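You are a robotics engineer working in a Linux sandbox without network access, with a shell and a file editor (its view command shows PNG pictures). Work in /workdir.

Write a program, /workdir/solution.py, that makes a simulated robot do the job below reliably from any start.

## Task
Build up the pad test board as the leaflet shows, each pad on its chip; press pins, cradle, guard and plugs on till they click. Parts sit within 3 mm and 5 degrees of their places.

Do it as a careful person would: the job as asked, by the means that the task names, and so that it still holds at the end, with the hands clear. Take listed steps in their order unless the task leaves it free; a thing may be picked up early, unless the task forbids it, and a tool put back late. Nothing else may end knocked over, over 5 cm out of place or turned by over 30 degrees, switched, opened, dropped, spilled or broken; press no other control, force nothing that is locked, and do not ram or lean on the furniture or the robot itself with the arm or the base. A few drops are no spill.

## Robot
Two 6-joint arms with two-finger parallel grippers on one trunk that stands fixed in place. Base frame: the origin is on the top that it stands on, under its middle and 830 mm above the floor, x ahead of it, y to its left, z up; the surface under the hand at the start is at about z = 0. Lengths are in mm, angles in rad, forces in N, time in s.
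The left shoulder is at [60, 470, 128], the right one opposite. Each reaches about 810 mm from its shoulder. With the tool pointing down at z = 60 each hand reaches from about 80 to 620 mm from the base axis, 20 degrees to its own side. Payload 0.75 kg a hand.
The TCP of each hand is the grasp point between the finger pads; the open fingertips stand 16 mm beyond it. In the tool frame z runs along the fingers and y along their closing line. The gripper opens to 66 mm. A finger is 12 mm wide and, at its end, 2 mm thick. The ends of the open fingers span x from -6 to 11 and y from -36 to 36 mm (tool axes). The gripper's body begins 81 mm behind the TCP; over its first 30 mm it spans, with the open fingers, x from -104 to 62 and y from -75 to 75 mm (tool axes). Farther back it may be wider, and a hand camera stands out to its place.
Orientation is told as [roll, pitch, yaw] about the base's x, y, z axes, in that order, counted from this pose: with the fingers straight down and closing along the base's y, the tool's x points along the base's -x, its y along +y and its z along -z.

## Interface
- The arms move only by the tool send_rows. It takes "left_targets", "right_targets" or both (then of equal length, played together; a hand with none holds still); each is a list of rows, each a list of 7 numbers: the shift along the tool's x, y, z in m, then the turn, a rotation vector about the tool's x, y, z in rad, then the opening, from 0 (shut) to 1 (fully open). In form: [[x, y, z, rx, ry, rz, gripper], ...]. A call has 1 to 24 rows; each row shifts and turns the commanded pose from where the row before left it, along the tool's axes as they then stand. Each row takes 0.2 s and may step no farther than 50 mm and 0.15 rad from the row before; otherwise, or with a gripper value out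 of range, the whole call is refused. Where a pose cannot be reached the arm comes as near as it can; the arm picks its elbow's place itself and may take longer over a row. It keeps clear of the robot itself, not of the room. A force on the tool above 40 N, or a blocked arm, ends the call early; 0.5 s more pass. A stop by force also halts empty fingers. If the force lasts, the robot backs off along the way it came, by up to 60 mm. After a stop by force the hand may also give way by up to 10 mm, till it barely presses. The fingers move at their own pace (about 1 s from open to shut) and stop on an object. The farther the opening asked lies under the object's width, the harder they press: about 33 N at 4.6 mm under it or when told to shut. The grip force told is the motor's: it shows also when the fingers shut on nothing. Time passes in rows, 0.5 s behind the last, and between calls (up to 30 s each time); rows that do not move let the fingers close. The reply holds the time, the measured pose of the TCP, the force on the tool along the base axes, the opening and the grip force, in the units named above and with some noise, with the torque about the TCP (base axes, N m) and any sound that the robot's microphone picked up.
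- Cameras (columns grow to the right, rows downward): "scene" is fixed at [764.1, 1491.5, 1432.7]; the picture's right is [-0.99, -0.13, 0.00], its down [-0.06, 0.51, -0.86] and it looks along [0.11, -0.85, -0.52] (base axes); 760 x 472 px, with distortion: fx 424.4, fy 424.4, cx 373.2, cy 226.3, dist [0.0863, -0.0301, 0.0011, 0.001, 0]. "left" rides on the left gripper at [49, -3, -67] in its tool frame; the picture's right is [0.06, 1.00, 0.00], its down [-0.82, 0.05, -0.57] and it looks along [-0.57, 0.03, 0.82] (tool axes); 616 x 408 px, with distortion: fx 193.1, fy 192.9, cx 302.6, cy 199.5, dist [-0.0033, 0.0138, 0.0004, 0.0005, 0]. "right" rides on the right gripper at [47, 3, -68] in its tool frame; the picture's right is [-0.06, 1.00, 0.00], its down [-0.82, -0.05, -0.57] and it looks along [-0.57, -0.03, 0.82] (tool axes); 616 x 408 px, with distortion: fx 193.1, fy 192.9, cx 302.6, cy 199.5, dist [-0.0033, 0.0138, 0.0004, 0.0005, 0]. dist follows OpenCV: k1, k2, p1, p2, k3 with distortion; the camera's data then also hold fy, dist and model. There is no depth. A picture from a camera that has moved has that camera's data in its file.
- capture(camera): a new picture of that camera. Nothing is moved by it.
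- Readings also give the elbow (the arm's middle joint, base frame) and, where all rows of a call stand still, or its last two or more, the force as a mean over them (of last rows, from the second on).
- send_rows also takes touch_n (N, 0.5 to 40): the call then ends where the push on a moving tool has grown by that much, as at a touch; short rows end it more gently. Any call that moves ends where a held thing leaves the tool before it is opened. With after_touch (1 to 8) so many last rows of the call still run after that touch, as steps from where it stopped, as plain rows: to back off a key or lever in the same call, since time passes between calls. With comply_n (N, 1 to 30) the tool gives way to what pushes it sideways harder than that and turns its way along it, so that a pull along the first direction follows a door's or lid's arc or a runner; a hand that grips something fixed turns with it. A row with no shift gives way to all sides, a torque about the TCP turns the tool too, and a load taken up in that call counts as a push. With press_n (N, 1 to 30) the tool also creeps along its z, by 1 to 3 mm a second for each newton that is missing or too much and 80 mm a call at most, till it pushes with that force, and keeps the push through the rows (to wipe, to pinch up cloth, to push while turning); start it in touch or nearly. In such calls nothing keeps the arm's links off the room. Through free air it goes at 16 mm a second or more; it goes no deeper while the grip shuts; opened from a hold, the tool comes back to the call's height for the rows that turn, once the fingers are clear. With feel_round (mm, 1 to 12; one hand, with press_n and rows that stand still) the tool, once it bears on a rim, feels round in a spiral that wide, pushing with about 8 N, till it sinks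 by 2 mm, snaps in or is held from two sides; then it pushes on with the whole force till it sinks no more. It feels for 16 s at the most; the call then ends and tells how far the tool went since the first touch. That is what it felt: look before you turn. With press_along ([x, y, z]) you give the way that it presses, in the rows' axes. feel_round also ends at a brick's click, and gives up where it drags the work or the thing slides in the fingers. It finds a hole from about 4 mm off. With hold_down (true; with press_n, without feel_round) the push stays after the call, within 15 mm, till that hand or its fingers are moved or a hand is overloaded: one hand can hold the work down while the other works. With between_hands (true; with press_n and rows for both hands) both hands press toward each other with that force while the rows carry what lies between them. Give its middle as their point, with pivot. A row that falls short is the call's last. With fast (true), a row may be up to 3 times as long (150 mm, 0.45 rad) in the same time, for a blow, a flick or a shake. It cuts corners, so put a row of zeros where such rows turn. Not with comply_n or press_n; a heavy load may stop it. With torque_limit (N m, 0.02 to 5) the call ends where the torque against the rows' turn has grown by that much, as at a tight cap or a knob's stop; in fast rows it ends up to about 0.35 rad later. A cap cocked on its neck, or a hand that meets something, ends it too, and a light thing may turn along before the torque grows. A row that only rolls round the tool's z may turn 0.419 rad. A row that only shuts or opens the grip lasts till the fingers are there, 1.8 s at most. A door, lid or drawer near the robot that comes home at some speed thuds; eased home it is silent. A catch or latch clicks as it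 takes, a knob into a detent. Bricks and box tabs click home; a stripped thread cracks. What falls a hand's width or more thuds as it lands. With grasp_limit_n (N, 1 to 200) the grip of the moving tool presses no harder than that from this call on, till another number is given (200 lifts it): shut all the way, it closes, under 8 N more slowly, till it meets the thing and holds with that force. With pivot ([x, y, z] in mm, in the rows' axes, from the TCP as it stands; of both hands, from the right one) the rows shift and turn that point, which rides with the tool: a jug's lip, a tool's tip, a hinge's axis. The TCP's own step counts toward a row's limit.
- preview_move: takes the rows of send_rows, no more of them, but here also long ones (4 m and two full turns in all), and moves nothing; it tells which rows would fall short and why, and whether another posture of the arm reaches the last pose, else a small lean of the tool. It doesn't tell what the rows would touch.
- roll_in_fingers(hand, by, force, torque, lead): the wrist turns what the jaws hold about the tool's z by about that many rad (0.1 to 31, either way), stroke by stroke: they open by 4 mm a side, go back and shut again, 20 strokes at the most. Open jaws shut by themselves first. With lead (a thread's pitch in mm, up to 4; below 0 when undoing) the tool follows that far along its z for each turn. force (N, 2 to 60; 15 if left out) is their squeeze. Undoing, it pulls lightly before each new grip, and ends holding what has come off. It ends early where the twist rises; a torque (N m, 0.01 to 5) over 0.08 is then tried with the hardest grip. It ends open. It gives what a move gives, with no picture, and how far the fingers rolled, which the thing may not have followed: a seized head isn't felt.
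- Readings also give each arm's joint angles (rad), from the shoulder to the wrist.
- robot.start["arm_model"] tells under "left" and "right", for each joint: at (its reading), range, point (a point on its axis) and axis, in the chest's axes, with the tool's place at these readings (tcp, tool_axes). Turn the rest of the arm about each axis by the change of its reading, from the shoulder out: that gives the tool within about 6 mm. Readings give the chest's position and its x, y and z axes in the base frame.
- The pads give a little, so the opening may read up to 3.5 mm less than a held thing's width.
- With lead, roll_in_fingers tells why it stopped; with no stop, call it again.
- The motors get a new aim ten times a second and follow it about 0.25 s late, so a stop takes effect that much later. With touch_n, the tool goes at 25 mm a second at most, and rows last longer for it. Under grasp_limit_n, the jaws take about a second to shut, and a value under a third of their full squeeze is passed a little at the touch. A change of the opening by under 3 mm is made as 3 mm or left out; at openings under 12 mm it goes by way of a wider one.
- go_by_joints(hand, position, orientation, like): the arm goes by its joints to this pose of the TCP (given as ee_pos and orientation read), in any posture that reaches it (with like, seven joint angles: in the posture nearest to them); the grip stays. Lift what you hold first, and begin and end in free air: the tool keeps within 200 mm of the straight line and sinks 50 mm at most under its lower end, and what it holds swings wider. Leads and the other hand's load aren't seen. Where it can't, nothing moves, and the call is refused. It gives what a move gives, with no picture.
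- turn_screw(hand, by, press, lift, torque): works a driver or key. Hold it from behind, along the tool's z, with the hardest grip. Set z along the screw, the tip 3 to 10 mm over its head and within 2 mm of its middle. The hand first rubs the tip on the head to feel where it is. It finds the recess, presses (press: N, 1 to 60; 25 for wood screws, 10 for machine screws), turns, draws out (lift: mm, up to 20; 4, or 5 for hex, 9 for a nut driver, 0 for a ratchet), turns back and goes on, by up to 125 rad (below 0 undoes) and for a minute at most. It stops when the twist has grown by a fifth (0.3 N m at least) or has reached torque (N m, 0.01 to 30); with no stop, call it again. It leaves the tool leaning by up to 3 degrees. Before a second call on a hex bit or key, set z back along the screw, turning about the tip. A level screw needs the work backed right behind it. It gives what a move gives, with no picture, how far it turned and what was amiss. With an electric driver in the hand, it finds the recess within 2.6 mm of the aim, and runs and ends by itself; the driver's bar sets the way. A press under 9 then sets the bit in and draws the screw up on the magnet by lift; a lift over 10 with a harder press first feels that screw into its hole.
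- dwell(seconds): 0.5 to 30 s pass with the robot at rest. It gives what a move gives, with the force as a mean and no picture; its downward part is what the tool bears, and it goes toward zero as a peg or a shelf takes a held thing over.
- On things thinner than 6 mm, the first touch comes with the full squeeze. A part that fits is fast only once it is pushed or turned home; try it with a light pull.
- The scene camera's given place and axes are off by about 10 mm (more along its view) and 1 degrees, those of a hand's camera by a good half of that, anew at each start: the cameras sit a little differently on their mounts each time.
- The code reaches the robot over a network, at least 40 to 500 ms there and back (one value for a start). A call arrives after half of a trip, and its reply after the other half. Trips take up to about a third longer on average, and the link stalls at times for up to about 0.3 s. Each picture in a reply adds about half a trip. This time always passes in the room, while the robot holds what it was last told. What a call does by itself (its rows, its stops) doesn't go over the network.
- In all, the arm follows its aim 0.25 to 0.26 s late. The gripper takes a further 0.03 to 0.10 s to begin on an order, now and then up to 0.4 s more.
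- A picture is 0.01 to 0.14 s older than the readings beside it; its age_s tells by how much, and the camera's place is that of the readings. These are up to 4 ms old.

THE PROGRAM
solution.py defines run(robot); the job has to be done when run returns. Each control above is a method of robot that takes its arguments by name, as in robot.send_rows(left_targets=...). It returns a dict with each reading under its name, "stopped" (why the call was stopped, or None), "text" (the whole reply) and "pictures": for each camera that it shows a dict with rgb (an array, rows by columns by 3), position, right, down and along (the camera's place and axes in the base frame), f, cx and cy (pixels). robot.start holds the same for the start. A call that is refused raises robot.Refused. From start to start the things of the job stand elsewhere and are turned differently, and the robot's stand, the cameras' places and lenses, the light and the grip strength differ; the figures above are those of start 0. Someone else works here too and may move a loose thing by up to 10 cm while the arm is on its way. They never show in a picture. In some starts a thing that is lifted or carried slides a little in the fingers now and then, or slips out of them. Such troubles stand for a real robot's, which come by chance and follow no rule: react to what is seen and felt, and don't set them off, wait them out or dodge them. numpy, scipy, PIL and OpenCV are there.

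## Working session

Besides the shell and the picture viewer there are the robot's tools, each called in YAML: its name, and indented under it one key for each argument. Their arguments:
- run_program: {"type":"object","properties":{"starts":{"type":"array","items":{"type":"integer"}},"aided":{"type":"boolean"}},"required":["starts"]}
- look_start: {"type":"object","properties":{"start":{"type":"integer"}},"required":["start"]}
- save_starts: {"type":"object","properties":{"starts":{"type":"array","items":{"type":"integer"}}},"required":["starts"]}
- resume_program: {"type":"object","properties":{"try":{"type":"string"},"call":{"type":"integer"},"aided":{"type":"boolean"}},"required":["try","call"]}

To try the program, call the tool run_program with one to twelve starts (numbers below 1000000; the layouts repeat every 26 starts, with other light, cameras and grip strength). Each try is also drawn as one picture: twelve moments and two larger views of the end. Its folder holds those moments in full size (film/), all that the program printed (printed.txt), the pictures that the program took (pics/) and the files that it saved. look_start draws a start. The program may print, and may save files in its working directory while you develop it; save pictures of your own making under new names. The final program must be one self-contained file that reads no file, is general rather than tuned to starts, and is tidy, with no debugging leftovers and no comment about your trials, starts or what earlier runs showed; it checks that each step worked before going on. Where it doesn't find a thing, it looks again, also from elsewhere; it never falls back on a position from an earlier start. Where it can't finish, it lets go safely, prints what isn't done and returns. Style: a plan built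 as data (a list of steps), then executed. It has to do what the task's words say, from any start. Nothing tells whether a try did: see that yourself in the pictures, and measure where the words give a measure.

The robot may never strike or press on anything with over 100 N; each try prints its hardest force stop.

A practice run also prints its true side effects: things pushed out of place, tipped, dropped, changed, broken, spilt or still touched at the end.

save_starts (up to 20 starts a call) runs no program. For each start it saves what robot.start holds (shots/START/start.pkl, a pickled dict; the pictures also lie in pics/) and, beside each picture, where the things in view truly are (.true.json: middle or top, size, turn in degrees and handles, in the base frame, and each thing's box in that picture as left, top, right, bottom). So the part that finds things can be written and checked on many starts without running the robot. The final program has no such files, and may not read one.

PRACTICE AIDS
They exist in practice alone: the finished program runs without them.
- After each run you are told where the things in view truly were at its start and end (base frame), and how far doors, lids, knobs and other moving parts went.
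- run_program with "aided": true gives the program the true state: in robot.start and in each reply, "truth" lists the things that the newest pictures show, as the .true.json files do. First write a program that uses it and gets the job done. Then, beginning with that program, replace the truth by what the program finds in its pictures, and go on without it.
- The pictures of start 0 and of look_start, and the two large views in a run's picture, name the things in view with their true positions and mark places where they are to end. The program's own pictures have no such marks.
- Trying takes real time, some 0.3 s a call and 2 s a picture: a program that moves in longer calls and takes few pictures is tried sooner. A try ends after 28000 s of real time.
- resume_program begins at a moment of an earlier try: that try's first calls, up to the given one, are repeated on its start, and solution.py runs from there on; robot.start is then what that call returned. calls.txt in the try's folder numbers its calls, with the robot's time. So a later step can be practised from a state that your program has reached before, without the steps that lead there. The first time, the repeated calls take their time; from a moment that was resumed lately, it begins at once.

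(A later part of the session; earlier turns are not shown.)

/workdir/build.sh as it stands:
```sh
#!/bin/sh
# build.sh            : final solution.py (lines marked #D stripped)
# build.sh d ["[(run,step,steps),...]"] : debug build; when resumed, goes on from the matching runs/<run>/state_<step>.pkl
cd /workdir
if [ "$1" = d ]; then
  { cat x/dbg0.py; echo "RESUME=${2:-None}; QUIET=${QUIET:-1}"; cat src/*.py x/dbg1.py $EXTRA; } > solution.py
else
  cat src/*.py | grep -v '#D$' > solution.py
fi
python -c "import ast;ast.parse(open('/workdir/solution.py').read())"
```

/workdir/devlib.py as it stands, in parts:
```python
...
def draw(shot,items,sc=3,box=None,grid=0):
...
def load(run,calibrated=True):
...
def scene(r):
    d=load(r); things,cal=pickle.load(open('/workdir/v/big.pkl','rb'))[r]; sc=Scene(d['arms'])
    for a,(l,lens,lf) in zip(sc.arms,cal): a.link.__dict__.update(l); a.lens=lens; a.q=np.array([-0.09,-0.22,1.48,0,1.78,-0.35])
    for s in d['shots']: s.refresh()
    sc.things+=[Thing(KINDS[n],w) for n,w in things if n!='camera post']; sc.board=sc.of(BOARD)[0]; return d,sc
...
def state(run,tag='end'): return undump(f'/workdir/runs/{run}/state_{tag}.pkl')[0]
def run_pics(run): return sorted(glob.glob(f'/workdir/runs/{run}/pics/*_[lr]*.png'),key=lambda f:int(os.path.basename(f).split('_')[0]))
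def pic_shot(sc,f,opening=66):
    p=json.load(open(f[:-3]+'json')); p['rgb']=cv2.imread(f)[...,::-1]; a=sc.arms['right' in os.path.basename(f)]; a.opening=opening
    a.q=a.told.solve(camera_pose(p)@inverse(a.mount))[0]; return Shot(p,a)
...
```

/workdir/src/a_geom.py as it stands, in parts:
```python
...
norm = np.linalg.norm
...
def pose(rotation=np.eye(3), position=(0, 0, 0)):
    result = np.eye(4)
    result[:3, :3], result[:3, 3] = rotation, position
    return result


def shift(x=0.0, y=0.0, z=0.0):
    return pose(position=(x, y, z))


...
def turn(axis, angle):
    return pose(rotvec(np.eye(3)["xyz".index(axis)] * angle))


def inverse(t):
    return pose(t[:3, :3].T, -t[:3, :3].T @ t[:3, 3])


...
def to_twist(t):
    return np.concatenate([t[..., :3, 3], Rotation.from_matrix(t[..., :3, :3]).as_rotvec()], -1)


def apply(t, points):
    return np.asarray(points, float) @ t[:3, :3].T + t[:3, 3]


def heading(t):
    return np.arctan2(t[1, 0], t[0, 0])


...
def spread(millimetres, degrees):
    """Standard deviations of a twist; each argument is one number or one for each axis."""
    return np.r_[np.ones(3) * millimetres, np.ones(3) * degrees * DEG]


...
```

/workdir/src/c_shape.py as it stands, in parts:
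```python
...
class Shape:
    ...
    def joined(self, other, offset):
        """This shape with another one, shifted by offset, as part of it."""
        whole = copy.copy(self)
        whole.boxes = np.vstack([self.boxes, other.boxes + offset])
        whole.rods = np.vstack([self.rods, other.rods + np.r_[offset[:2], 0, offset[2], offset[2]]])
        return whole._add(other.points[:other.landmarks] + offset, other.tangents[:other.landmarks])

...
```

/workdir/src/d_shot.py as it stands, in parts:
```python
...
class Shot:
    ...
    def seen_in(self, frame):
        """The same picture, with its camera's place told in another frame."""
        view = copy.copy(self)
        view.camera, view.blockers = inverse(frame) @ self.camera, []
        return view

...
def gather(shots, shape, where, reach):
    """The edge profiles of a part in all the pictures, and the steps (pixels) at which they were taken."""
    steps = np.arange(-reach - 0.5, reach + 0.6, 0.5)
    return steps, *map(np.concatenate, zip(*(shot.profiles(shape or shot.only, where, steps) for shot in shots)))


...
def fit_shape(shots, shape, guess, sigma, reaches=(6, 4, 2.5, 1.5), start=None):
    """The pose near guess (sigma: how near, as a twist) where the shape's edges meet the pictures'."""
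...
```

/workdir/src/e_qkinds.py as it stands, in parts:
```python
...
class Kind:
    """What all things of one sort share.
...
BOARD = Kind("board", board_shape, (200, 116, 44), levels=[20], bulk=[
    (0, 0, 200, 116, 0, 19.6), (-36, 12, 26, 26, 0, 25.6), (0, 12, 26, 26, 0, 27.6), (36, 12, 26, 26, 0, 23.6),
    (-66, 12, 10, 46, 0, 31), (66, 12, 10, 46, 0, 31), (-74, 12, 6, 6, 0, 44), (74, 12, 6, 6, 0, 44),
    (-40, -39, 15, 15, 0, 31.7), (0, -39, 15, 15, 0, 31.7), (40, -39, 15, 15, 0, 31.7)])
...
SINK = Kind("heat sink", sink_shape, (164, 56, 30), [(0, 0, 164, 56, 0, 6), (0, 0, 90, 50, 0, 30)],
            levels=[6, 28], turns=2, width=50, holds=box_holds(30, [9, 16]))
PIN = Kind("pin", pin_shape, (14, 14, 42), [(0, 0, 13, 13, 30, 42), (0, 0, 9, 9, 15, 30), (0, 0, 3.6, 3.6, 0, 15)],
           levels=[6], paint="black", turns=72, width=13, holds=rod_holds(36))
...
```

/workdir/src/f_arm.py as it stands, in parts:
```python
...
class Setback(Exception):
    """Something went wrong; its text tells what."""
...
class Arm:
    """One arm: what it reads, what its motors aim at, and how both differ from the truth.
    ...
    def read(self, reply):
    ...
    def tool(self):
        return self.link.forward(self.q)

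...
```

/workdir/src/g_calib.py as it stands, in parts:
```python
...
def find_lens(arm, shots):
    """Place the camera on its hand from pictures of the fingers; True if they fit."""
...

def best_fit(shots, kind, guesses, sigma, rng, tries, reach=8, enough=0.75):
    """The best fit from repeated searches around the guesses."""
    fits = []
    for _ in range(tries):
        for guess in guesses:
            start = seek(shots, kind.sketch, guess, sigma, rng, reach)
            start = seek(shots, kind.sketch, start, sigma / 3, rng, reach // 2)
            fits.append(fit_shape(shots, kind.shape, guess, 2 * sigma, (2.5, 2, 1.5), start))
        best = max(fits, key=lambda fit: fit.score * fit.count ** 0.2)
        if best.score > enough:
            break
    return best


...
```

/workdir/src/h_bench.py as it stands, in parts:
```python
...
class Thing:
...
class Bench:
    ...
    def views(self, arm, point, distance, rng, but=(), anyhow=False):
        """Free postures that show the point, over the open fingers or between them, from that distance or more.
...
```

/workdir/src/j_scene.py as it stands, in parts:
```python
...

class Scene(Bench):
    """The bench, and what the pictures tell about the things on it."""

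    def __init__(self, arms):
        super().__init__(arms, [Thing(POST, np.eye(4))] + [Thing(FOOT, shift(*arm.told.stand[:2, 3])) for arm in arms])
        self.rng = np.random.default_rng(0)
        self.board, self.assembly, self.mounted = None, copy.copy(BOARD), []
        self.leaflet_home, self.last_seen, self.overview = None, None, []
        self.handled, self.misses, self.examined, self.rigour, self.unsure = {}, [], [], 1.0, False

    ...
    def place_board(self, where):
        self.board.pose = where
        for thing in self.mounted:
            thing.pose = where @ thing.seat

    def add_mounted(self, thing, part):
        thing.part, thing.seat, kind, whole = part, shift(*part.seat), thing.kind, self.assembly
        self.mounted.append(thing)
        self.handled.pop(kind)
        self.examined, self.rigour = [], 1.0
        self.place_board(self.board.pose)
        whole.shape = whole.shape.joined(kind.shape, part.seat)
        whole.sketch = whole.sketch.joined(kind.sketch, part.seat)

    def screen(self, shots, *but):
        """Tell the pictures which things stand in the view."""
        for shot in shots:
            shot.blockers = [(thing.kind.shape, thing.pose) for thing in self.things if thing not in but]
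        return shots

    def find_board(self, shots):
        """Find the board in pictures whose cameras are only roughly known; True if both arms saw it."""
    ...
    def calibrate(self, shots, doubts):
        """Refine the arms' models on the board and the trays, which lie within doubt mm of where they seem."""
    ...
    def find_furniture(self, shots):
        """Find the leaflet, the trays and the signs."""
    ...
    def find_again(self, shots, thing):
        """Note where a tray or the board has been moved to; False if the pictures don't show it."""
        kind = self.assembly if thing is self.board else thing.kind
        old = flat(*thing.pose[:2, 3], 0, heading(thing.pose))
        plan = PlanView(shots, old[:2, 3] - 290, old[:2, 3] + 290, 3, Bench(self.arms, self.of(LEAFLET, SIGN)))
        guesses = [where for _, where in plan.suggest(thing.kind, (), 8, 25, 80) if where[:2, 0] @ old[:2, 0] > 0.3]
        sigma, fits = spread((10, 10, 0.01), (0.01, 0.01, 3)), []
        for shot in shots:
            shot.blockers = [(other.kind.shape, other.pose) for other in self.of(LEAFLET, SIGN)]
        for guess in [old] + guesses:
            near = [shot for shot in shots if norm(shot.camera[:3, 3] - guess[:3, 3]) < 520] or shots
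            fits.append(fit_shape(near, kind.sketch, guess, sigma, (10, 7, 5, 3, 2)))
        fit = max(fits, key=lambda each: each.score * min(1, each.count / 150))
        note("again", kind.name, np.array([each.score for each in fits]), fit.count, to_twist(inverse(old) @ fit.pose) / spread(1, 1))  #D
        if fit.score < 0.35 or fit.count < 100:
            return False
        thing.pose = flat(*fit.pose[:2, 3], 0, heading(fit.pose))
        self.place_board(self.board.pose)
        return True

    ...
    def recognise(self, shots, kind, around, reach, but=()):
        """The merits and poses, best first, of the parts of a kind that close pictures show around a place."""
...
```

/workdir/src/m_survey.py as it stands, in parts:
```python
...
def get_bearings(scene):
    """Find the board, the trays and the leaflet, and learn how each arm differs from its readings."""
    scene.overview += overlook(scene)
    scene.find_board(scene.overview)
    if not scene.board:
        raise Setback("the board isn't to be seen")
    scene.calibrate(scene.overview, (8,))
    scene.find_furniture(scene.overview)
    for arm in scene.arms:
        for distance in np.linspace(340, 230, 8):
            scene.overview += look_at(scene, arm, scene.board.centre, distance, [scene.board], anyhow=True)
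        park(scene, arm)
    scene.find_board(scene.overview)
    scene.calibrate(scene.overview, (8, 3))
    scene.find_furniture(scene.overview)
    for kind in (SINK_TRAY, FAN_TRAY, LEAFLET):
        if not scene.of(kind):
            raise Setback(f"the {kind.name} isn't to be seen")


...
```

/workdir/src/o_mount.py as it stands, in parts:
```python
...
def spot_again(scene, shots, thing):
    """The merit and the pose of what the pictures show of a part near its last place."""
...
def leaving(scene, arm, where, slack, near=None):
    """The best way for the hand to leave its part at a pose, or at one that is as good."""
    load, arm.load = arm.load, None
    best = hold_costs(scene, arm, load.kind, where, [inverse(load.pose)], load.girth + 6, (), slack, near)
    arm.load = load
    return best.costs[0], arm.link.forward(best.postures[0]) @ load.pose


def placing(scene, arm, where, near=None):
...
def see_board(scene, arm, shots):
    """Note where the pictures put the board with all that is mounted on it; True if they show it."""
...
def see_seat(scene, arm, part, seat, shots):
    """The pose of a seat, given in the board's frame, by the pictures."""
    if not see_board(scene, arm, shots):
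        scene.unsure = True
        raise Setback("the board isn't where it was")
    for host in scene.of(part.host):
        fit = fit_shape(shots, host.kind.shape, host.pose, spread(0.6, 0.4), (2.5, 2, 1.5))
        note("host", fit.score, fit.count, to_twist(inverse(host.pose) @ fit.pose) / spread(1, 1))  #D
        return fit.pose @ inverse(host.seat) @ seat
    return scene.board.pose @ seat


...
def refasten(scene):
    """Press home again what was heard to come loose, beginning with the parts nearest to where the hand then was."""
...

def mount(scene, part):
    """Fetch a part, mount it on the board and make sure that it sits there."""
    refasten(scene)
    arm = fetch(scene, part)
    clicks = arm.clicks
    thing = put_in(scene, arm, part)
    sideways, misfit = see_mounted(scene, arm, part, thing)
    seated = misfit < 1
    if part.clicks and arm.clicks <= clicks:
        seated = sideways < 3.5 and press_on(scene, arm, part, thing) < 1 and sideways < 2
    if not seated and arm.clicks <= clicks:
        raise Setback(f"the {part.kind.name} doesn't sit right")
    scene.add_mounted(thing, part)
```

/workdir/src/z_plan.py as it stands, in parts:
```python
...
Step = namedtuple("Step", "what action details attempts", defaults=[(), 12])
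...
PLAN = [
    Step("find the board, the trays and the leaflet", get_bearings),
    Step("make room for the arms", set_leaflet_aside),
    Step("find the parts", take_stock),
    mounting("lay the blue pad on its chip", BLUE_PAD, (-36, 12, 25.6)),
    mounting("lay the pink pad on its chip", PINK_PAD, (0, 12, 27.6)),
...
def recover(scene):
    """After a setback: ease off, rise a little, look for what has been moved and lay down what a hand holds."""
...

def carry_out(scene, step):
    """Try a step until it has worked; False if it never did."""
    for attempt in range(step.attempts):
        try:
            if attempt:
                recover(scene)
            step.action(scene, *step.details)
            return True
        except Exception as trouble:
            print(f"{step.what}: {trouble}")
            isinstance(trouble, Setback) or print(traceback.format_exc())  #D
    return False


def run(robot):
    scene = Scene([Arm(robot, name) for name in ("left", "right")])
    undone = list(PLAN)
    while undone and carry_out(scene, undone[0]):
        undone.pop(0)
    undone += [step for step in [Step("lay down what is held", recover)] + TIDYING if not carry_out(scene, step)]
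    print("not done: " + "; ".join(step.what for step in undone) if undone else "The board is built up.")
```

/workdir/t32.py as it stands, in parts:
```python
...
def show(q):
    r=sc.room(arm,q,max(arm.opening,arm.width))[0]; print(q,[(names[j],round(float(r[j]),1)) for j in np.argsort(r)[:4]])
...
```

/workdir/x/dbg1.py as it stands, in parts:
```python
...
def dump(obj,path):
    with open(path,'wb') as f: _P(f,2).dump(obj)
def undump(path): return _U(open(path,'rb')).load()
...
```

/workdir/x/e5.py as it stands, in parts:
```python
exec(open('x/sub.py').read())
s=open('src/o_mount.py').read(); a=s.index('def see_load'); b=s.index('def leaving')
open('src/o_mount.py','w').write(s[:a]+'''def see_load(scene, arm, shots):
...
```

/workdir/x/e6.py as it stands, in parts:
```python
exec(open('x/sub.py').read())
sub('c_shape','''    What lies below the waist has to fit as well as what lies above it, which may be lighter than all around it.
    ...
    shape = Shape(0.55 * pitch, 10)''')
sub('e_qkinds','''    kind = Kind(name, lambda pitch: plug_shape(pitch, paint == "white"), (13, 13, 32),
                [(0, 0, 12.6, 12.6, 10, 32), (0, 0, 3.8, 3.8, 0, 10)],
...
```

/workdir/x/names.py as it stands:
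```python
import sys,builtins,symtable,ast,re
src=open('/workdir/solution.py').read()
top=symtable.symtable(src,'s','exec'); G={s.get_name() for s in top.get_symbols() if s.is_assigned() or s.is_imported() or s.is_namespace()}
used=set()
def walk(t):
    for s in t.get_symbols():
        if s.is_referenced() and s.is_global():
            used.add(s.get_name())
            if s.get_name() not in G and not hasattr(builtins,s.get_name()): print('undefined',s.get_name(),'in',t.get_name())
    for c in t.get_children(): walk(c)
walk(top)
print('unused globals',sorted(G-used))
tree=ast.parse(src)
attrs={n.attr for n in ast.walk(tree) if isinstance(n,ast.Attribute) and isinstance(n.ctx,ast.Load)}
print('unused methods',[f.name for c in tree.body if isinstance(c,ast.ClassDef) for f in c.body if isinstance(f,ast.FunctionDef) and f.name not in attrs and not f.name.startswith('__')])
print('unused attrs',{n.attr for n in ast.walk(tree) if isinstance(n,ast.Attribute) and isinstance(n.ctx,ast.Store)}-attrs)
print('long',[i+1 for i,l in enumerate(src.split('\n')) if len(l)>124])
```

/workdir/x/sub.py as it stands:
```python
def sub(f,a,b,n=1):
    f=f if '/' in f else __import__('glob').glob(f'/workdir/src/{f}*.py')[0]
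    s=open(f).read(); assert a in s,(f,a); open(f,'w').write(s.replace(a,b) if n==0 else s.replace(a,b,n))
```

```bash
cd /workdir && sed -n 60,115p src/c_shape.py; cat > p19.py <<'EOF'
from devlib import *
def ends(kind):
    s=copy.copy(kind.shape); k=np.abs(s.tangents[:,0])<0.97
    s.points,s.tangents,s.landmarks=s.points[k],s.tangents[k],None
    return s
E=ends(SINK); DX=np.arange(-36,36.1,1)
def scan(shots,where):
    out=[]
    for dx in DX:
        c=gather(shots,E,where@shift(x=dx),1.5)[3]
        if not len(c): out.append(0); continue
        m=c/(c+0.06); out.append((m[:,3:6].max(1)-0.5*(m[:,0]+m[:,-1])/2).sum()/(len(c)+10))
    return np.array(out)
if __name__=='__main__':
    run='072_start2776'; sc=state('063_start2620','6')
    caps=[int(l.split()[0]) for l in open(f'runs/{run}/calls.txt') if l.split()[-1]=='capture']
    F=[f for f in run_pics(run) if int(os.path.basename(f).split('_')[0])>0]; D=dict(zip(caps,F))
    for c in (548,602,655):
        s=pic_shot(sc,D[c],49.6); v=s.seen_in(s.tool); v.blockers=[]
        f=max((fit_shape([v],SINK.shape,inverse(h.pose),spread((1,5,5),3),(6,4,2.5,2,1.5)) for h in SINK.holds),key=lambda f:f.score)
        t=time.time(); r=scan([v],f.pose); print(c,'%.2f'%f.score,np.round(inverse(f.pose)[:3,3],1),'best',DX[r.argmax()],'%.2f at0 %.2f'%(r.max(),r[34:39].max()),'%.2fs'%(time.time()-t), ''.join(str(int(np.clip(x*20,0,9))) for x in r))
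    for run in sorted(glob.glob('runs/06[68]*/views.pkl'))[:10]:
        for call,kind,where,shots in undump(run):
            if kind.name=='heat sink':
                r=scan(shots,where); print(run[5:18],call,len(shots),'best',DX[r.argmax()],'%.2f at0 %.2f other %.2f'%(r.max(),r[34:39].max(),max(r[:30].max(),r[43:].max())),''.join(str(int(np.clip(x*20,0,9))) for x in r),flush=True)
EOF
timeout 100 python p19.py
```

```text
        if "foot" in edges:
            self.ring(x, y, diameter, bottom)
        if "sides" in edges:
            self.cone(x, y, diameter, diameter, bottom, top)
        return self

    def cone(self, x, y, lower, upper, bottom, top):
        """The sides of something round that has these two diameters at its ends."""
        axis, taper = self._along((x, y, bottom), (x, y, top))[0], (upper - lower) / 2 / (top - bottom)
        self.sides.append((axis, lower / 2 + taper * (axis[:, 2:] - bottom), taper))
        return self

    def joined(self, other, offset):
        """This shape with another one, shifted by offset, as part of it."""
        whole = copy.copy(self)
        whole.boxes = np.vstack([self.boxes, other.boxes + offset])
        whole.rods = np.vstack([self.rods, other.rods + np.r_[offset[:2], 0, offset[2], offset[2]]])
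        return whole._add(other.points[:other.landmarks] + offset, other.tangents[:other.landmarks])

    def hides(self, eye, points, slack=0.25):
        """Which of the points lie behind a solid, seen from eye (both in the part's frame)."""
        rays = points - eye
        rays = np.where(np.abs(rays) < 1e-9, 1e-9, rays)[:, None]
        low = (self.boxes[:, 0] + slack - eye) / rays
        high = (self.boxes[:, 1] - slack - eye) / rays
        enter, leave = np.minimum(low, high).max(2), np.maximum(low, high).min(2)
        hidden = ((enter < leave) & (enter < 1) & (leave > 0)).any(1)
        offset = eye[:2] - self.rods[:, :2]
        a, b = (rays[..., :2] ** 2).sum(2), (rays[..., :2] * offset).sum(2)
        square = b * b - a * ((offset ** 2).sum(1) - (self.rods[:, 2] - slack) ** 2)
        root = np.sqrt(np.maximum(square, 0))
        low = (self.rods[:, 3] + slack - eye[2]) / rays[..., 2]
        high = (self.rods[:, 4] - slack - eye[2]) / rays[..., 2]
        enter = np.maximum((-b - root) / a, np.minimum(low, high))
        leave = np.minimum((-b + root) / a, np.maximum(low, high))
        return hidden | ((square > 0) & (enter < leave) & (enter < 1) & (leave > 0)).any(1)

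    def edges(self, eye):
        """All edge points and their directions, with the rods' outlines as seen from eye."""
        points, tangents = [self.points], [self.tangents]
        for axis, radii, taper in self.sides:
            toward = (eye - axis[0]) * (1, 1, 0)
            cosine = np.clip((radii[0, 0] + taper * (eye - axis[0])[2]) / max(norm(toward), 1e-6), -1, 1)
            toward = unit(toward)
            for sign in (-1, 1):
                radial = cosine * toward + sign * np.sqrt(1 - cosine ** 2) * np.cross(UP, toward)
                points.append(axis + radii * radial)
                tangents.append(np.tile(sign * unit(UP + taper * radial), (len(axis), 1)))
        return np.vstack(points), np.vstack(tangents)

    def outline(self, eye):
        points, tangents = self.edges(eye)
        seen = ~self.hides(eye, points)
        if self.landmarks:
            seen[self.landmarks:] &= unit(eye - points[self.landmarks:])[:, 2] > 0.4
        return points[seen], tangents[seen]
548 0.61 [ 2.4 -0.4 37.4] best 18.0 0.32 at0 0.15 0.07s 3333333333333333322222233222222211232211111111222233456543222222222222222
602 0.54 [ 1.  -0.9 36.9] best 18.0 0.24 at0 0.21 0.07s 3333222333332222222222222222222221224111111111112222344444322222222222222
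655 0.49 [ 2.4 -1.2 36.5] best 17.0 0.22 at0 0.18 0.07s 4333333344444333333333332222222222222321111111112233344333222122222222222
066_start2639 584 2 best 0.0 0.48 at0 0.48 other 0.25 4555444443333323333333232211222224689853232211222222222222222333333222333
066_start2639 597 1 best 0.0 0.43 at0 0.43 other 0.19 3333333333333333233233222332223322468632222222111111111111111112222222222
066_start2639 600 2 best 0.0 0.45 at0 0.45 other 0.20 4444333333333333333333323332223322479632222222111111111111111222222222222
066_start2639 626 2 best 0.0 0.35 at0 0.35 other 0.27 5555555444443333333333332222222224567654443212222222222222223322322333333
066_start2655 509 2 best 0.0 0.47 at0 0.47 other 0.24 4444333333333333333333333322333456789865443334443333334433333333333334444
066_start2655 525 1 best 0.0 0.42 at0 0.42 other 0.19 3333333332222222222222222222222223548553432333333333222222223232222222222
066_start2655 528 2 best 0.0 0.43 at0 0.43 other 0.20 3333333333333323332222222222332334548563442433333333323222223333222222222
066_start2655 564 2 best 0.0 0.45 at0 0.45 other 0.27 4444443334443334443333333222333346789766544444444445555555554433333443333
066_start2730 652 2 best 0.0 0.51 at0 0.51 other 0.20 3334333333322222223222222211112223589853332211112222222222222233333322322
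066_start2730 667 1 best 0.0 0.48 at0 0.48 other 0.17 3333333322222222222223333333223322469731222111122111112111111111111111211
066_start2730 670 2 best 0.0 0.50 at0 0.50 other 0.18 3333333322222222222223333333223322479732222111122111122111111111112222221
066_start2730 711 2 best 0.0 0.39 at0 0.39 other 0.23 4333344333222222333222332133322224677643443321112211122222222221222222233
066_start2735 568 2 best 0.0 0.47 at0 0.47 other 0.22 4444444444444333333322222222222234579864333322222233332222233333333233333
066_start2735 581 1 best 0.0 0.38 at0 0.38 other 0.19 2222222222222222222222222222333233447542233233333333232333333333333332333
066_start2735 584 2 best 0.0 0.42 at0 0.42 other 0.21 3222222222222222222222332333333333558643333333444433333433334433433333333
066_start2735 625 2 best 0.0 0.46 at0 0.46 other 0.22 4444444443333334433334433222333235679754333322233333344443333344444444444
066_start2738 593 2 best 0.0 0.52 at0 0.52 other 0.20 3333333333222222223322332221223334699963333222222222233222222234333323322
066_start2738 610 1 best 0.0 0.51 at0 0.51 other 0.21 4333333333333333333344333322223333479743232222122222223222222223333333444
066_start2738 613 2 best 0.0 0.53 at0 0.53 other 0.22 4433433333333333333344333322233433479743333222122222222222222222223333333
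066_start2738 648 2 best 0.0 0.42 at0 0.42 other 0.23 3334443433333323333333332333122234678853444433222222222222333333333333444
066_start2751 526 2 best 0.0 0.40 at0 0.40 other 0.19 3333333333332233222222222222222234578754333222222222212222233333333233333
066_start2751 540 1 best 0.0 0.36 at0 0.36 other 0.17 3333333222222222222222233222232223347533433332332322332322233333232222222
066_start2751 543 2 best 0.0 0.38 at0 0.38 other 0.19 3333333333333222333233333323233333457534433222332222222322333333332222222
066_start2751 576 2 best 0.0 0.44 at0 0.44 other 0.25 3333333333333333333333333222223345678765444333444454544443333344433333333
066_start2752 657 2 best 0.0 0.43 at0 0.43 other 0.26 5555544444333333333223332222222224688863333222222222223333333333332222333
066_start2752 668 1 best 0.0 0.35 at0 0.35 other 0.20 3333333333223322222222222222222223567542222221111111111111111122222222222
066_start2752 671 2 best 0.0 0.38 at0 0.38 other 0.21 4333333333333333333333222222223223567542222221111111111111122222222222222
066_start2752 695 1 best 0.0 0.36 at0 0.36 other 0.18 3333333332233322222222222222222223567542222211111111111211222222222222222
066_start2752 698 2 best 0.0 0.38 at0 0.38 other 0.20 3333333332333333332222322222222223567542233211111111112221222222222222222
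066_start2752 725 2 best -1.0 0.34 at0 0.34 other 0.24 4444444433333333323333222122222345566644222222222222222222222222222233333
066_start2752 735 2 best 0.0 0.33 at0 0.33 other 0.24 4444444444433333333333222222222345566543222221222222223222222222233333333
066_start2752 741 2 best -36.0 0.28 at0 0.26 other 0.28 5555554554444444433333333222222333445444444332222222223333333333333333344
066_start2752 758 1 best 0.0 0.35 at0 0.35 other 0.16 3333322233322222222222222222222223456543221111111111221112222222222222222
066_start2752 761 2 best 0.0 0.37 at0 0.37 other 0.17 3333322233322222222222222222222223567543221111111111122212222222222222222
066_start2752 788 2 best 0.0 0.32 at0 0.32 other 0.27 5554444444433443333332222222223345566543222222222222233233332222233333334
066_start2754 669 2 best 0.0 0.37 at0 0.37 other 0.21 3333333333333222222222222222233334567543333222223333333333333333334444444
066_start2754 684 1 best 0.0 0.40 at0 0.40 other 0.15 2222222222222222222221112211122223558554332222222222222322232222212222222
066_start2754 687 2 best 0.0 0.42 at0 0.42 other 0.16 2222233222222222222221112211222223558554332222222222333332233222222222222
066_start2754 708 2 best 0.0 0.42 at0 0.42 other 0.22 4444444444443333333333332222222234678765433333333333222222222222222222233
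068_start2665 510 2 best 0.0 0.51 at0 0.51 other 0.26 5545554444433333333233332221223323689853333222222222223222222233333223333
068_start2665 530 1 best 0.0 0.50 at0 0.50 other 0.17 3333332322222222222222222232223332479631222221112222222211111111122222222
068_start2665 533 2 best 0.0 0.52 at0 0.52 other 0.18 3333333332222222222223323333233332479632322321222222222111112221222222222
068_start2665 569 2 best 0.0 0.45 at0 0.45 other 0.28 5555554544443333434333332222222323569644444322222222222222222333333333333
068_start2732 406 2 best 0.0 0.44 at0 0.44 other 0.24 4333333343333332333322222222223334478864322222222333233333333333344344444
068_start2732 420 1 best 0.0 0.41 at0 0.41 other 0.21 3333333333333333333323332222233323478543333333333334433333333333333343333
068_start2732 423 2 best 0.0 0.42 at0 0.42 other 0.21 4433344333333333333323333222233323578643333322333333333333333333333443443
068_start2732 446 2 best 0.0 0.42 at0 0.42 other 0.25 4444444443333333333333322222222345678644222222222333334444444433333444444
```

```bash
cd /workdir && cat > e1.py <<'EOF'
exec(open('x/sub.py').read())
sub('c_shape','''    def hides(self, eye, points, slack=0.25):''','''    def thinned(self, kept):
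        """This shape with only some of its edge points."""
        part = copy.copy(self)
        part.points, part.tangents, part.landmarks = self.points[kept], self.tangents[kept], None
        return part

    def hides(self, eye, points, slack=0.25):''')
sub('e_qkinds','''PIN = Kind("pin",''','''SINK_ENDS = SINK.shape.thinned(np.abs(SINK.shape.tangents[:, 0]) < 0.97)
PIN = Kind("pin",''')
sub('g_calib','''def best_fit(shots, kind,''','''def fit_sink_ends(shots, fit):
    """The heat sink's fins fit anywhere along its length: slide a fit of it to where its ends and holes show."""
    def mark(slide):
        contrast = gather(shots, SINK_ENDS, fit.pose @ shift(x=slide), 1.5)[3]
        marks = contrast / (contrast + 0.06)
        return (marks[:, 3:6].max(1) - marks[:, [0, -1]].mean(1) / 2).sum() / (len(marks) + 10)

    slides = np.arange(-40, 41)
    marks = np.array([mark(slide) for slide in slides])
    marks -= ndimage.median_filter(marks, 21)
    if marks.max() < marks[np.abs(slides) < 3].max() + 0.03:
        return fit
    slid = fit_shape(shots, SINK.shape, fit.pose @ shift(x=slides[marks.argmax()]), spread(3, 2), (4, 2.5, 2, 1.5))
    return slid if slid.score > fit.score - 0.02 else fit


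def best_fit(shots, kind,''')
sub('g_calib','''            break
    return best
''','''            break
    return fit_sink_ends(shots, best) if kind is SINK else best
''')
sub('j_scene','''        thing.part, thing.seat, kind, whole = part, shift(*part.seat), thing.kind, self.assembly
        self.mounted.append(thing)
        self.handled.pop(kind)
        self.examined, self.rigour = [], 1.0
        self.place_board(self.board.pose)
        whole.shape = whole.shape.joined(kind.shape, part.seat)
        whole.sketch = whole.sketch.joined(kind.sketch, part.seat)
''','''        thing.part, thing.seat = part, shift(*part.seat)
        self.mounted.append(thing)
        self.handled.pop(thing.kind)
        self.examined, self.rigour = [], 1.0
        self.place_board(self.board.pose)
        self.assembly = assembled(self.mounted)

    def doubt_sink(self):
        """If no pin holds the heat sink yet, count it as loose, so that it is set on again."""
        if self.mounted and self.mounted[-1].kind is SINK:
            sink = self.mounted.pop()
            self.redo, self.handled[SINK], self.assembly = [sink.part], sink.seat, assembled(self.mounted)
''')
sub('j_scene','''class Scene(Bench):''','''def assembled(mounted):
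    """The board with these things on it, as one kind of thing."""
    whole = copy.copy(BOARD)
    for thing in mounted:
        whole.shape = whole.shape.joined(thing.kind.shape, thing.part.seat)
        whole.sketch = whole.sketch.joined(thing.kind.sketch, thing.part.seat)
    return whole


class Scene(Bench):''')
sub('j_scene','''        self.board, self.assembly, self.mounted = None, copy.copy(BOARD), []
''','''        self.board, self.board_lost, self.assembly, self.mounted, self.redo = None, False, BOARD, [], []
''')
sub('j_scene','''        kind = self.assembly if thing is self.board else thing.kind
''','''        kind = self.assembly if thing is self.board else thing.kind
        sketches = [kind.sketch, kind.sketch.thinned(slice(len(thing.kind.sketch.points)))][:1 + (kind is not thing.kind)]
''')
sub('j_scene','''        for guess in [old] + guesses:
            near = [shot for shot in shots if norm(shot.camera[:3, 3] - guess[:3, 3]) < 520] or shots
            fits.append(fit_shape(near, kind.sketch, guess, sigma, (10, 7, 5, 3, 2)))''','''        for guess, sketch in itertools.product([old] + guesses, sketches):
            near = [shot for shot in shots if norm(shot.camera[:3, 3] - guess[:3, 3]) < 520] or shots
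            fits.append(fit_shape(near, sketch, guess, sigma, (10, 7, 5, 3, 2)))''')
sub('n_stock','''        raise Setback("the board isn't to be seen")
''','''        raise Setback("the board isn't to be seen")
    if scene.board_lost:
        scene.board_lost = False
        scene.doubt_sink()
''')
sub('o_mount','''        scene.unsure = True
        raise Setback("the board isn't where it was")''','''        scene.unsure = scene.board_lost = True
        raise Setback("the board isn't where it was")''')
sub('o_mount','''def mount(scene, part):
    """Fetch a part, mount it on the board and make sure that it sits there."""
    refasten(scene)
    arm''','''def fit_on(scene, part):
    """Fetch a part, put it on the board and make sure that it sits there."""
    arm''')
open('src/o_mount.py','a').write('''

def mount(scene, part):
    """Mount a part, after putting right what has come loose or may have been moved."""
    refasten(scene)
    while scene.redo:
        fit_on(scene, scene.redo[0])
        scene.redo.pop(0)
    fit_on(scene, part)
''')
sub('z_plan','''def carry_out(scene, step):''','''def let_go(scene):
    """Lay down what the hands still hold, by what is known of the bench."""
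    scene.unsure = False
    recover(scene)


def carry_out(scene, step):''')
sub('z_plan','Step("lay down what is held", recover)','Step("lay down what is held", let_go)')
EOF
python e1.py; grep -n "assembly" src/*.py | cut -c1-140; ./build.sh && python x/names.py; sed -n 1,45p src/m_survey.py; grep -n "def scene" -A12 devlib.py; sed -n 1,8p devlib.py
```

```text
src/j_scene.py:89:        self.board, self.board_lost, self.assembly, self.mounted, self.redo = None, False, BOARD, [], []
src/j_scene.py:122:        self.assembly = assembled(self.mounted)
src/j_scene.py:128:            self.redo, self.handled[SINK], self.assembly = [sink.part], sink.seat, assembled(self.mounted)
src/j_scene.py:207:        kind = self.assembly if thing is self.board else thing.kind
src/o_mount.py:238:    fit = best_fit(shots, scene.assembly, [scene.board.pose], spread(2, 0.6), scene.rng, 2, 8, 0.55)
unused globals ['LEAFLET_EDGE', 'run']
unused methods []
unused attrs set()
long []


# ---------------------------------------------------------------- getting the bearings

def overlook(scene):
    """Pictures of the whole bench from both hands, whose cameras are placed on the way."""
    for arm in scene.arms:
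        arm.follow(np.linspace(arm.q, at_height(arm.link, arm.q, max(320, arm.tool[2, 3])), 6)[1:], 0)
    for arm in scene.arms:
        sweep(arm, lookout(arm, *LOOKOUTS[0]))
    shots = []
    for arm in scene.arms:
        placed = False
        for place in LOOKOUTS:
            sweep(arm, lookout(arm, *place))
            shots.append(arm.look())
            if not placed:
                arm.grip(20)
                placed = find_lens(arm, [shots[-1], arm.look()])
                arm.grip(OPEN)
        sweep(arm, lookout(arm, *LOOKOUTS[0]))
        if not placed:
            raise Setback(f"the {arm.name} camera doesn't show the fingers")
    for shot in shots:
        shot.refresh()
    return shots


def get_bearings(scene):
    """Find the board, the trays and the leaflet, and learn how each arm differs from its readings."""
    scene.overview += overlook(scene)
    scene.find_board(scene.overview)
    if not scene.board:
        raise Setback("the board isn't to be seen")
    scene.calibrate(scene.overview, (8,))
    scene.find_furniture(scene.overview)
    for arm in scene.arms:
        for distance in np.linspace(340, 230, 8):
            scene.overview += look_at(scene, arm, scene.board.centre, distance, [scene.board], anyhow=True)
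        park(scene, arm)
    scene.find_board(scene.overview)
    scene.calibrate(scene.overview, (8, 3))
    scene.find_furniture(scene.overview)
    for kind in (SINK_TRAY, FAN_TRAY, LEAFLET):
        if not scene.of(kind):
76:def scene(r):
77-    d=load(r); things,cal=pickle.load(open('/workdir/v/big.pkl','rb'))[r]; sc=Scene(d['arms'])
78-    for a,(l,lens,lf) in zip(sc.arms,cal): a.link.__dict__.update(l); a.lens=lens; a.q=np.array([-0.09,-0.22,1.48,0,1.78,-0.35])
79-    for s in d['shots']: s.refresh()
80-    sc.things+=[Thing(KINDS[n],w) for n,w in things if n!='camera post']; sc.board=sc.of(BOARD)[0]; return d,sc
81-import json
82-def state(run,tag='end'): return undump(f'/workdir/runs/{run}/state_{tag}.pkl')[0]
83-def run_pics(run): return sorted(glob.glob(f'/workdir/runs/{run}/pics/*_[lr]*.png'),key=lambda f:int(os.path.basename(f).split('_')[0]))
84-def pic_shot(sc,f,opening=66):
85-    p=json.load(open(f[:-3]+'json')); p['rgb']=cv2.imread(f)[...,::-1]; a=sc.arms['right' in os.path.basename(f)]; a.opening=opening
86-    a.q=a.told.solve(camera_pose(p)@inverse(a.mount))[0]; return Shot(p,a)
87-def why(sc,th,where=None,opening=None,n=3):
88-    k=th.kind; where=th.pose if where is None else where; lying=k.round and abs(where[2,2])<.95
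import os; os.environ["OPENBLAS_NUM_THREADS"]="1"
import glob,os
_src=open('/workdir/x/dbg0.py').read()+'RESUME=None;QUIET=0\n'+''.join(open(f).read() for f in sorted(glob.glob('/workdir/src/*.py')))+open('/workdir/x/dbg1.py').read()
exec(compile(_src,'SRC','exec'))
import pickle
from dev import zoom,save,pics,camT
def draw(shot,items,sc=3,box=None,grid=0):
    px=[shot.project(apply(w,shot.outline(s,w)[0])) for s,w in items]
```

```bash
cd /workdir && python - <<'EOF'
exec(open('x/sub.py').read())
sub('j_scene','''        sketches = [kind.sketch, kind.sketch.thinned(slice(len(thing.kind.sketch.points)))][:1 + (kind is not thing.kind)]
''','''        sketches = [kind.sketch] + [kind.sketch.thinned(slice(len(BOARD.sketch.points)))] * (kind is not thing.kind)
''')
EOF
cat > p20.py <<'EOF'
from devlib import *
cv2.setNumThreads(1)
n=sys.argv[1]; run='072_start'+n; old=state('063_start2620','0'); sc=Scene(old.arms)
caps=[int(l.split()[0]) for l in open(f'runs/{run}/calls.txt') if l.split()[-1]=='capture']
F=[f for f in run_pics(run) if int(os.path.basename(f).split('_')[0])>0]; D=dict(zip(caps,F))
st=pickle.load(open(f'shots/{n}/start.pkl','rb'))
class R: start=st
sc=Scene([Arm(R,name) for name in ('left','right')])
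S=[]
for a in sc.arms:
    own=[c for c in caps if a.name in os.path.basename(D[c]) and c<136]
    print(a.name,find_lens(a,[pic_shot(sc,D[own[0]]),pic_shot(sc,D[own[1]],20)]),own[:3],len(own))
    S+=[(c,pic_shot(sc,D[c])) for c in own[:1]+own[2:]]
S=[s for c,s in sorted(S,key=lambda p:p[0])]
sc.find_board(S); sc.calibrate(S,(8,)); sc.find_furniture(S); sc.find_board(S); sc.calibrate(S,(8,3)); sc.find_furniture(S)
print(sc.board.centre,np.degrees(heading(sc.board.pose)))
for a in sc.arms: a.reply={}; a.robot=None
dump((sc,D),f'v/sc{n}.pkl')
EOF
(timeout 150 python p20.py 2826 > v/p20a.txt 2>&1 &); timeout 150 python p20.py 2776 2>&1 | tail -5; sleep 2; tail -5 v/p20a.txt
```

```text
left True [7, 10, 14] 20
right True [42, 45, 49] 19
[430.44 115.61  22.  ] 130.5029395466681
```

```bash
cd /workdir && sleep 5; cat v/p20a.txt; cat > p21.py <<'EOF'
from devlib import *
cv2.setNumThreads(1)
n=sys.argv[1]; sc,D=undump(f'v/sc{n}.pkl'); caps=sorted(D)
def put(part,kind):
    t=Thing(kind,sc.board.pose@shift(*part.seat)); sc.things.append(t); sc.handled[kind]=None; sc.add_mounted(t,part); return t
for st in PLAN[3:6]: put(st.details[0],st.details[0].kind)
seat=lambda:sc.board.pose@shift(0,12,31.6)
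def rel(w): return np.round(to_twist(inverse(seat())@w)/spread(1,1),1) if (inverse(seat())@w)[0,0]>0 else np.round(to_twist(inverse(seat())@w@turn('z',np.pi))/spread(1,1),1)
for a in sc.arms: a.load=None
if n=='2776':
    for cs in ((577,580),(587,590),(638,641)):
        S=[pic_shot(sc,D[c]) for c in cs]; th=Thing(SINK,seat()); sc.things.append(th); sc.handled[SINK]=shift(0,12,31.6)
        print(cs,'board',see_board(sc,sc.arms[0],S)); t=time.time()
        f=best_fit(sc.screen(S,th),SINK,[seat()],spread((1.5,1.5,1.5),(1.5,1.5,2)),sc.rng,3,10,.6); print(' mounted',f.score,rel(f.pose))
        print(' recog',[(round(m,2),rel(w)) for m,w in sc.recognise(S,SINK,th.centre,15,[th])],time.time()-t); sc.things.remove(th)
    for cs in ([c for c in caps if 485<c<500],[c for c in caps if 505<c<512],[c for c in caps if 528<c<538]):
        S=[pic_shot(sc,D[c]) for c in cs]; sc.handled={}
        print(cs,[(round(m,2),np.round(apply(w,SINK.middle))) for m,w in sc.recognise(S,SINK,np.array([232,-89,23.]),15)],'true 232 -89')
else:
    th=put(PLAN[6].details[0],SINK)
    S=[pic_shot(sc,D[c],12) if 0 else pic_shot(sc,D[c]) for c in caps if 652<c<720 and 'right' in D[c]]; print(len(S),[c for c in caps if 652<c<760])
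    print(sc.find_again(S,sc.board),sc.board.centre)
    sc.doubt_sink(); print(sc.redo and 'redo',len(sc.mounted))
    S=[pic_shot(sc,D[c]) for c in (632,635)]
    print(' recog',[(round(m,2),rel(w)) for m,w in sc.recognise(S,SINK,th.centre,15,[th])],'true 8.5 -23.3')
    m,w=spot_again(sc,S,th); print(m,rel(w))
EOF
(timeout 100 python p21.py 2826 > v/p21a.txt 2>&1 &); timeout 100 python p21.py 2776 2>&1 | tail -25; sleep 3; cat v/p21a.txt
```

```text
left True [7, 10, 14] 19
right True [42, 45, 49] 19
[327.77  75.11  22.  ] 135.33573564508785
  #0 board 0.73 679 [-0.16 -0.18 0.75 -0.17 -0.17 0.29]
(577, 580) board True
 mounted 0.8202222934531638 [-17.   -0.9   7.2  -0.2   5.3  -0.1]
 recog [(np.float64(0.62), array([-17. ,  -0.9,   7.2,  -0.2,   5.3,  -0.1])), (np.float64(0.35), array([-24.2,  20.2, -28.8,   6.9,  -2.2,  -0.9]))] 4.811769247055054
  #0 board 0.72 781 [0.13 0.29 0.04 0.11 0.03 -0.21]
(587, 590) board True
 mounted 0.793013301487976 [-17.3  -1.1   7.2  -0.3   5.1   0.2]
 recog [(np.float64(0.59), array([-17.3,  -1.1,   7.1,  -0.3,   5.1,   0.2]))] 4.659473419189453
  #0 board 0.72 775 [-0.22 0.1 0.19 0.13 0.06 -0.09]
(638, 641) board True
 mounted 0.8034475511769889 [-19.6  -0.5   7.   -0.6   5.3   0.1]
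 recog [(np.float64(0.6), array([-19.6,  -0.5,   7. ,  -0.6,   5.3,   0.1]))] 4.457346200942993
[487, 490] [(np.float64(0.85), array([234., -87.,  24.]))] true 232 -89
[507, 510] [(np.float64(0.8), array([233., -84.,  22.]))] true 232 -89
[533, 536] [(np.float64(0.84), array([234., -86.,  23.]))] true 232 -89
10 [678, 681, 687, 691, 695, 698, 701, 704, 707, 710, 713, 716, 720, 724, 728, 731, 734, 737, 740, 743, 746, 749, 754, 758]
  #0 again board [0.34 0.47 0.33 0.47 0.23 0.33 0.22 0.27 0.2 0.26] 576 [2.07 0.27 0 -0 0 0.27]
True [326.11  76.38  22.  ]
redo 3
 recog [(np.float64(0.53), array([-4. ,  1.5,  0.8,  0.5,  0.1, -0.2]))] true 8.5 -23.3
  #0 approach heat sink [0.53]
0.5323878132134097 [-4.   1.5  0.8  0.5  0.1 -0.2]
```

```bash
cd /workdir && cat > p22.py <<'EOF'
from devlib import *
sc,D=undump('v/sc2826.pkl'); caps=sorted(D); T=[]
seat=sc.board.pose@shift(0,12,31.6)
for a in sc.arms: a.load=None
for c in (625,632,635,649,652,678):
    s=pic_shot(sc,D[c],66 if c<640 else 12); print(c,np.round(s.tool[:3,3]),np.round(s.tool[:3,2],2),np.round(s.tool[:3,1],2))
    im=draw(s,[(SINK.sketch,seat),(BOARD.sketch,sc.board.pose)],1,(0,0,616,408)); im=np.ascontiguousarray(cv2.resize(im,(520,344))[::-1,::-1]); cv2.putText(im,str(c),(5,18),0,.6,(255,255,0),2); T.append(im)
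cv2.imwrite('v/a.png',np.vstack([np.hstack(T[:3]),np.hstack(T[3:])])[...,::-1])
EOF
python p22.py; sed -n 622,655p runs/072_start2826/calls.txt | tr '\n' ';'
```

```text
625 [353.  90. 140.] [ 0.05 -0.01 -1.  ] [0.7  0.71 0.03]
632 [272.  18.  80.] [-0.04  0.4  -0.91] [0.99 0.12 0.  ]
635 [230.   9.  82.] [-0.05  0.39 -0.92] [ 0.99  0.11 -0.  ]
649 [364.  67. 122.] [-0.52 -0.45 -0.73] [ 0.65 -0.76 -0.  ]
652 [376.  38.  96.] [-0.56 -0.44 -0.7 ] [ 0.64 -0.77 -0.03]
678 [355.  65. 116.] [-0.54 -0.44 -0.72] [ 0.66 -0.75 -0.03]
622 1301.6 s capture;623 1302.9 s send_rows;624 1304.1 s dwell;625 1304.3 s capture;626 1310.3 s send_rows;627 1312.6 s send_rows;628 1319.5 s send_rows;629 1324.0 s send_rows;630 1325.1 s send_rows;631 1326.4 s dwell;632 1326.6 s capture;633 1328.1 s send_rows;634 1329.3 s dwell;635 1329.5 s capture;636 1332.7 s send_rows;637 1334.2 s send_rows;638 1335.3 s send_rows;639 1336.5 s send_rows;640 1337.6 s send_rows;641 1338.7 s send_rows;642 1339.9 s send_rows;643 1341.0 s send_rows;644 1342.1 s send_rows;645 1344.1 s send_rows;646 1349.1 s send_rows;647 1350.2 s send_rows;648 1351.4 s dwell;649 1351.7 s capture;650 1354.9 s send_rows;651 1356.2 s dwell;652 1356.4 s capture;653 1358.2 s send_rows;654 1359.3 s send_rows;655 1360.5 s send_rows;
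```

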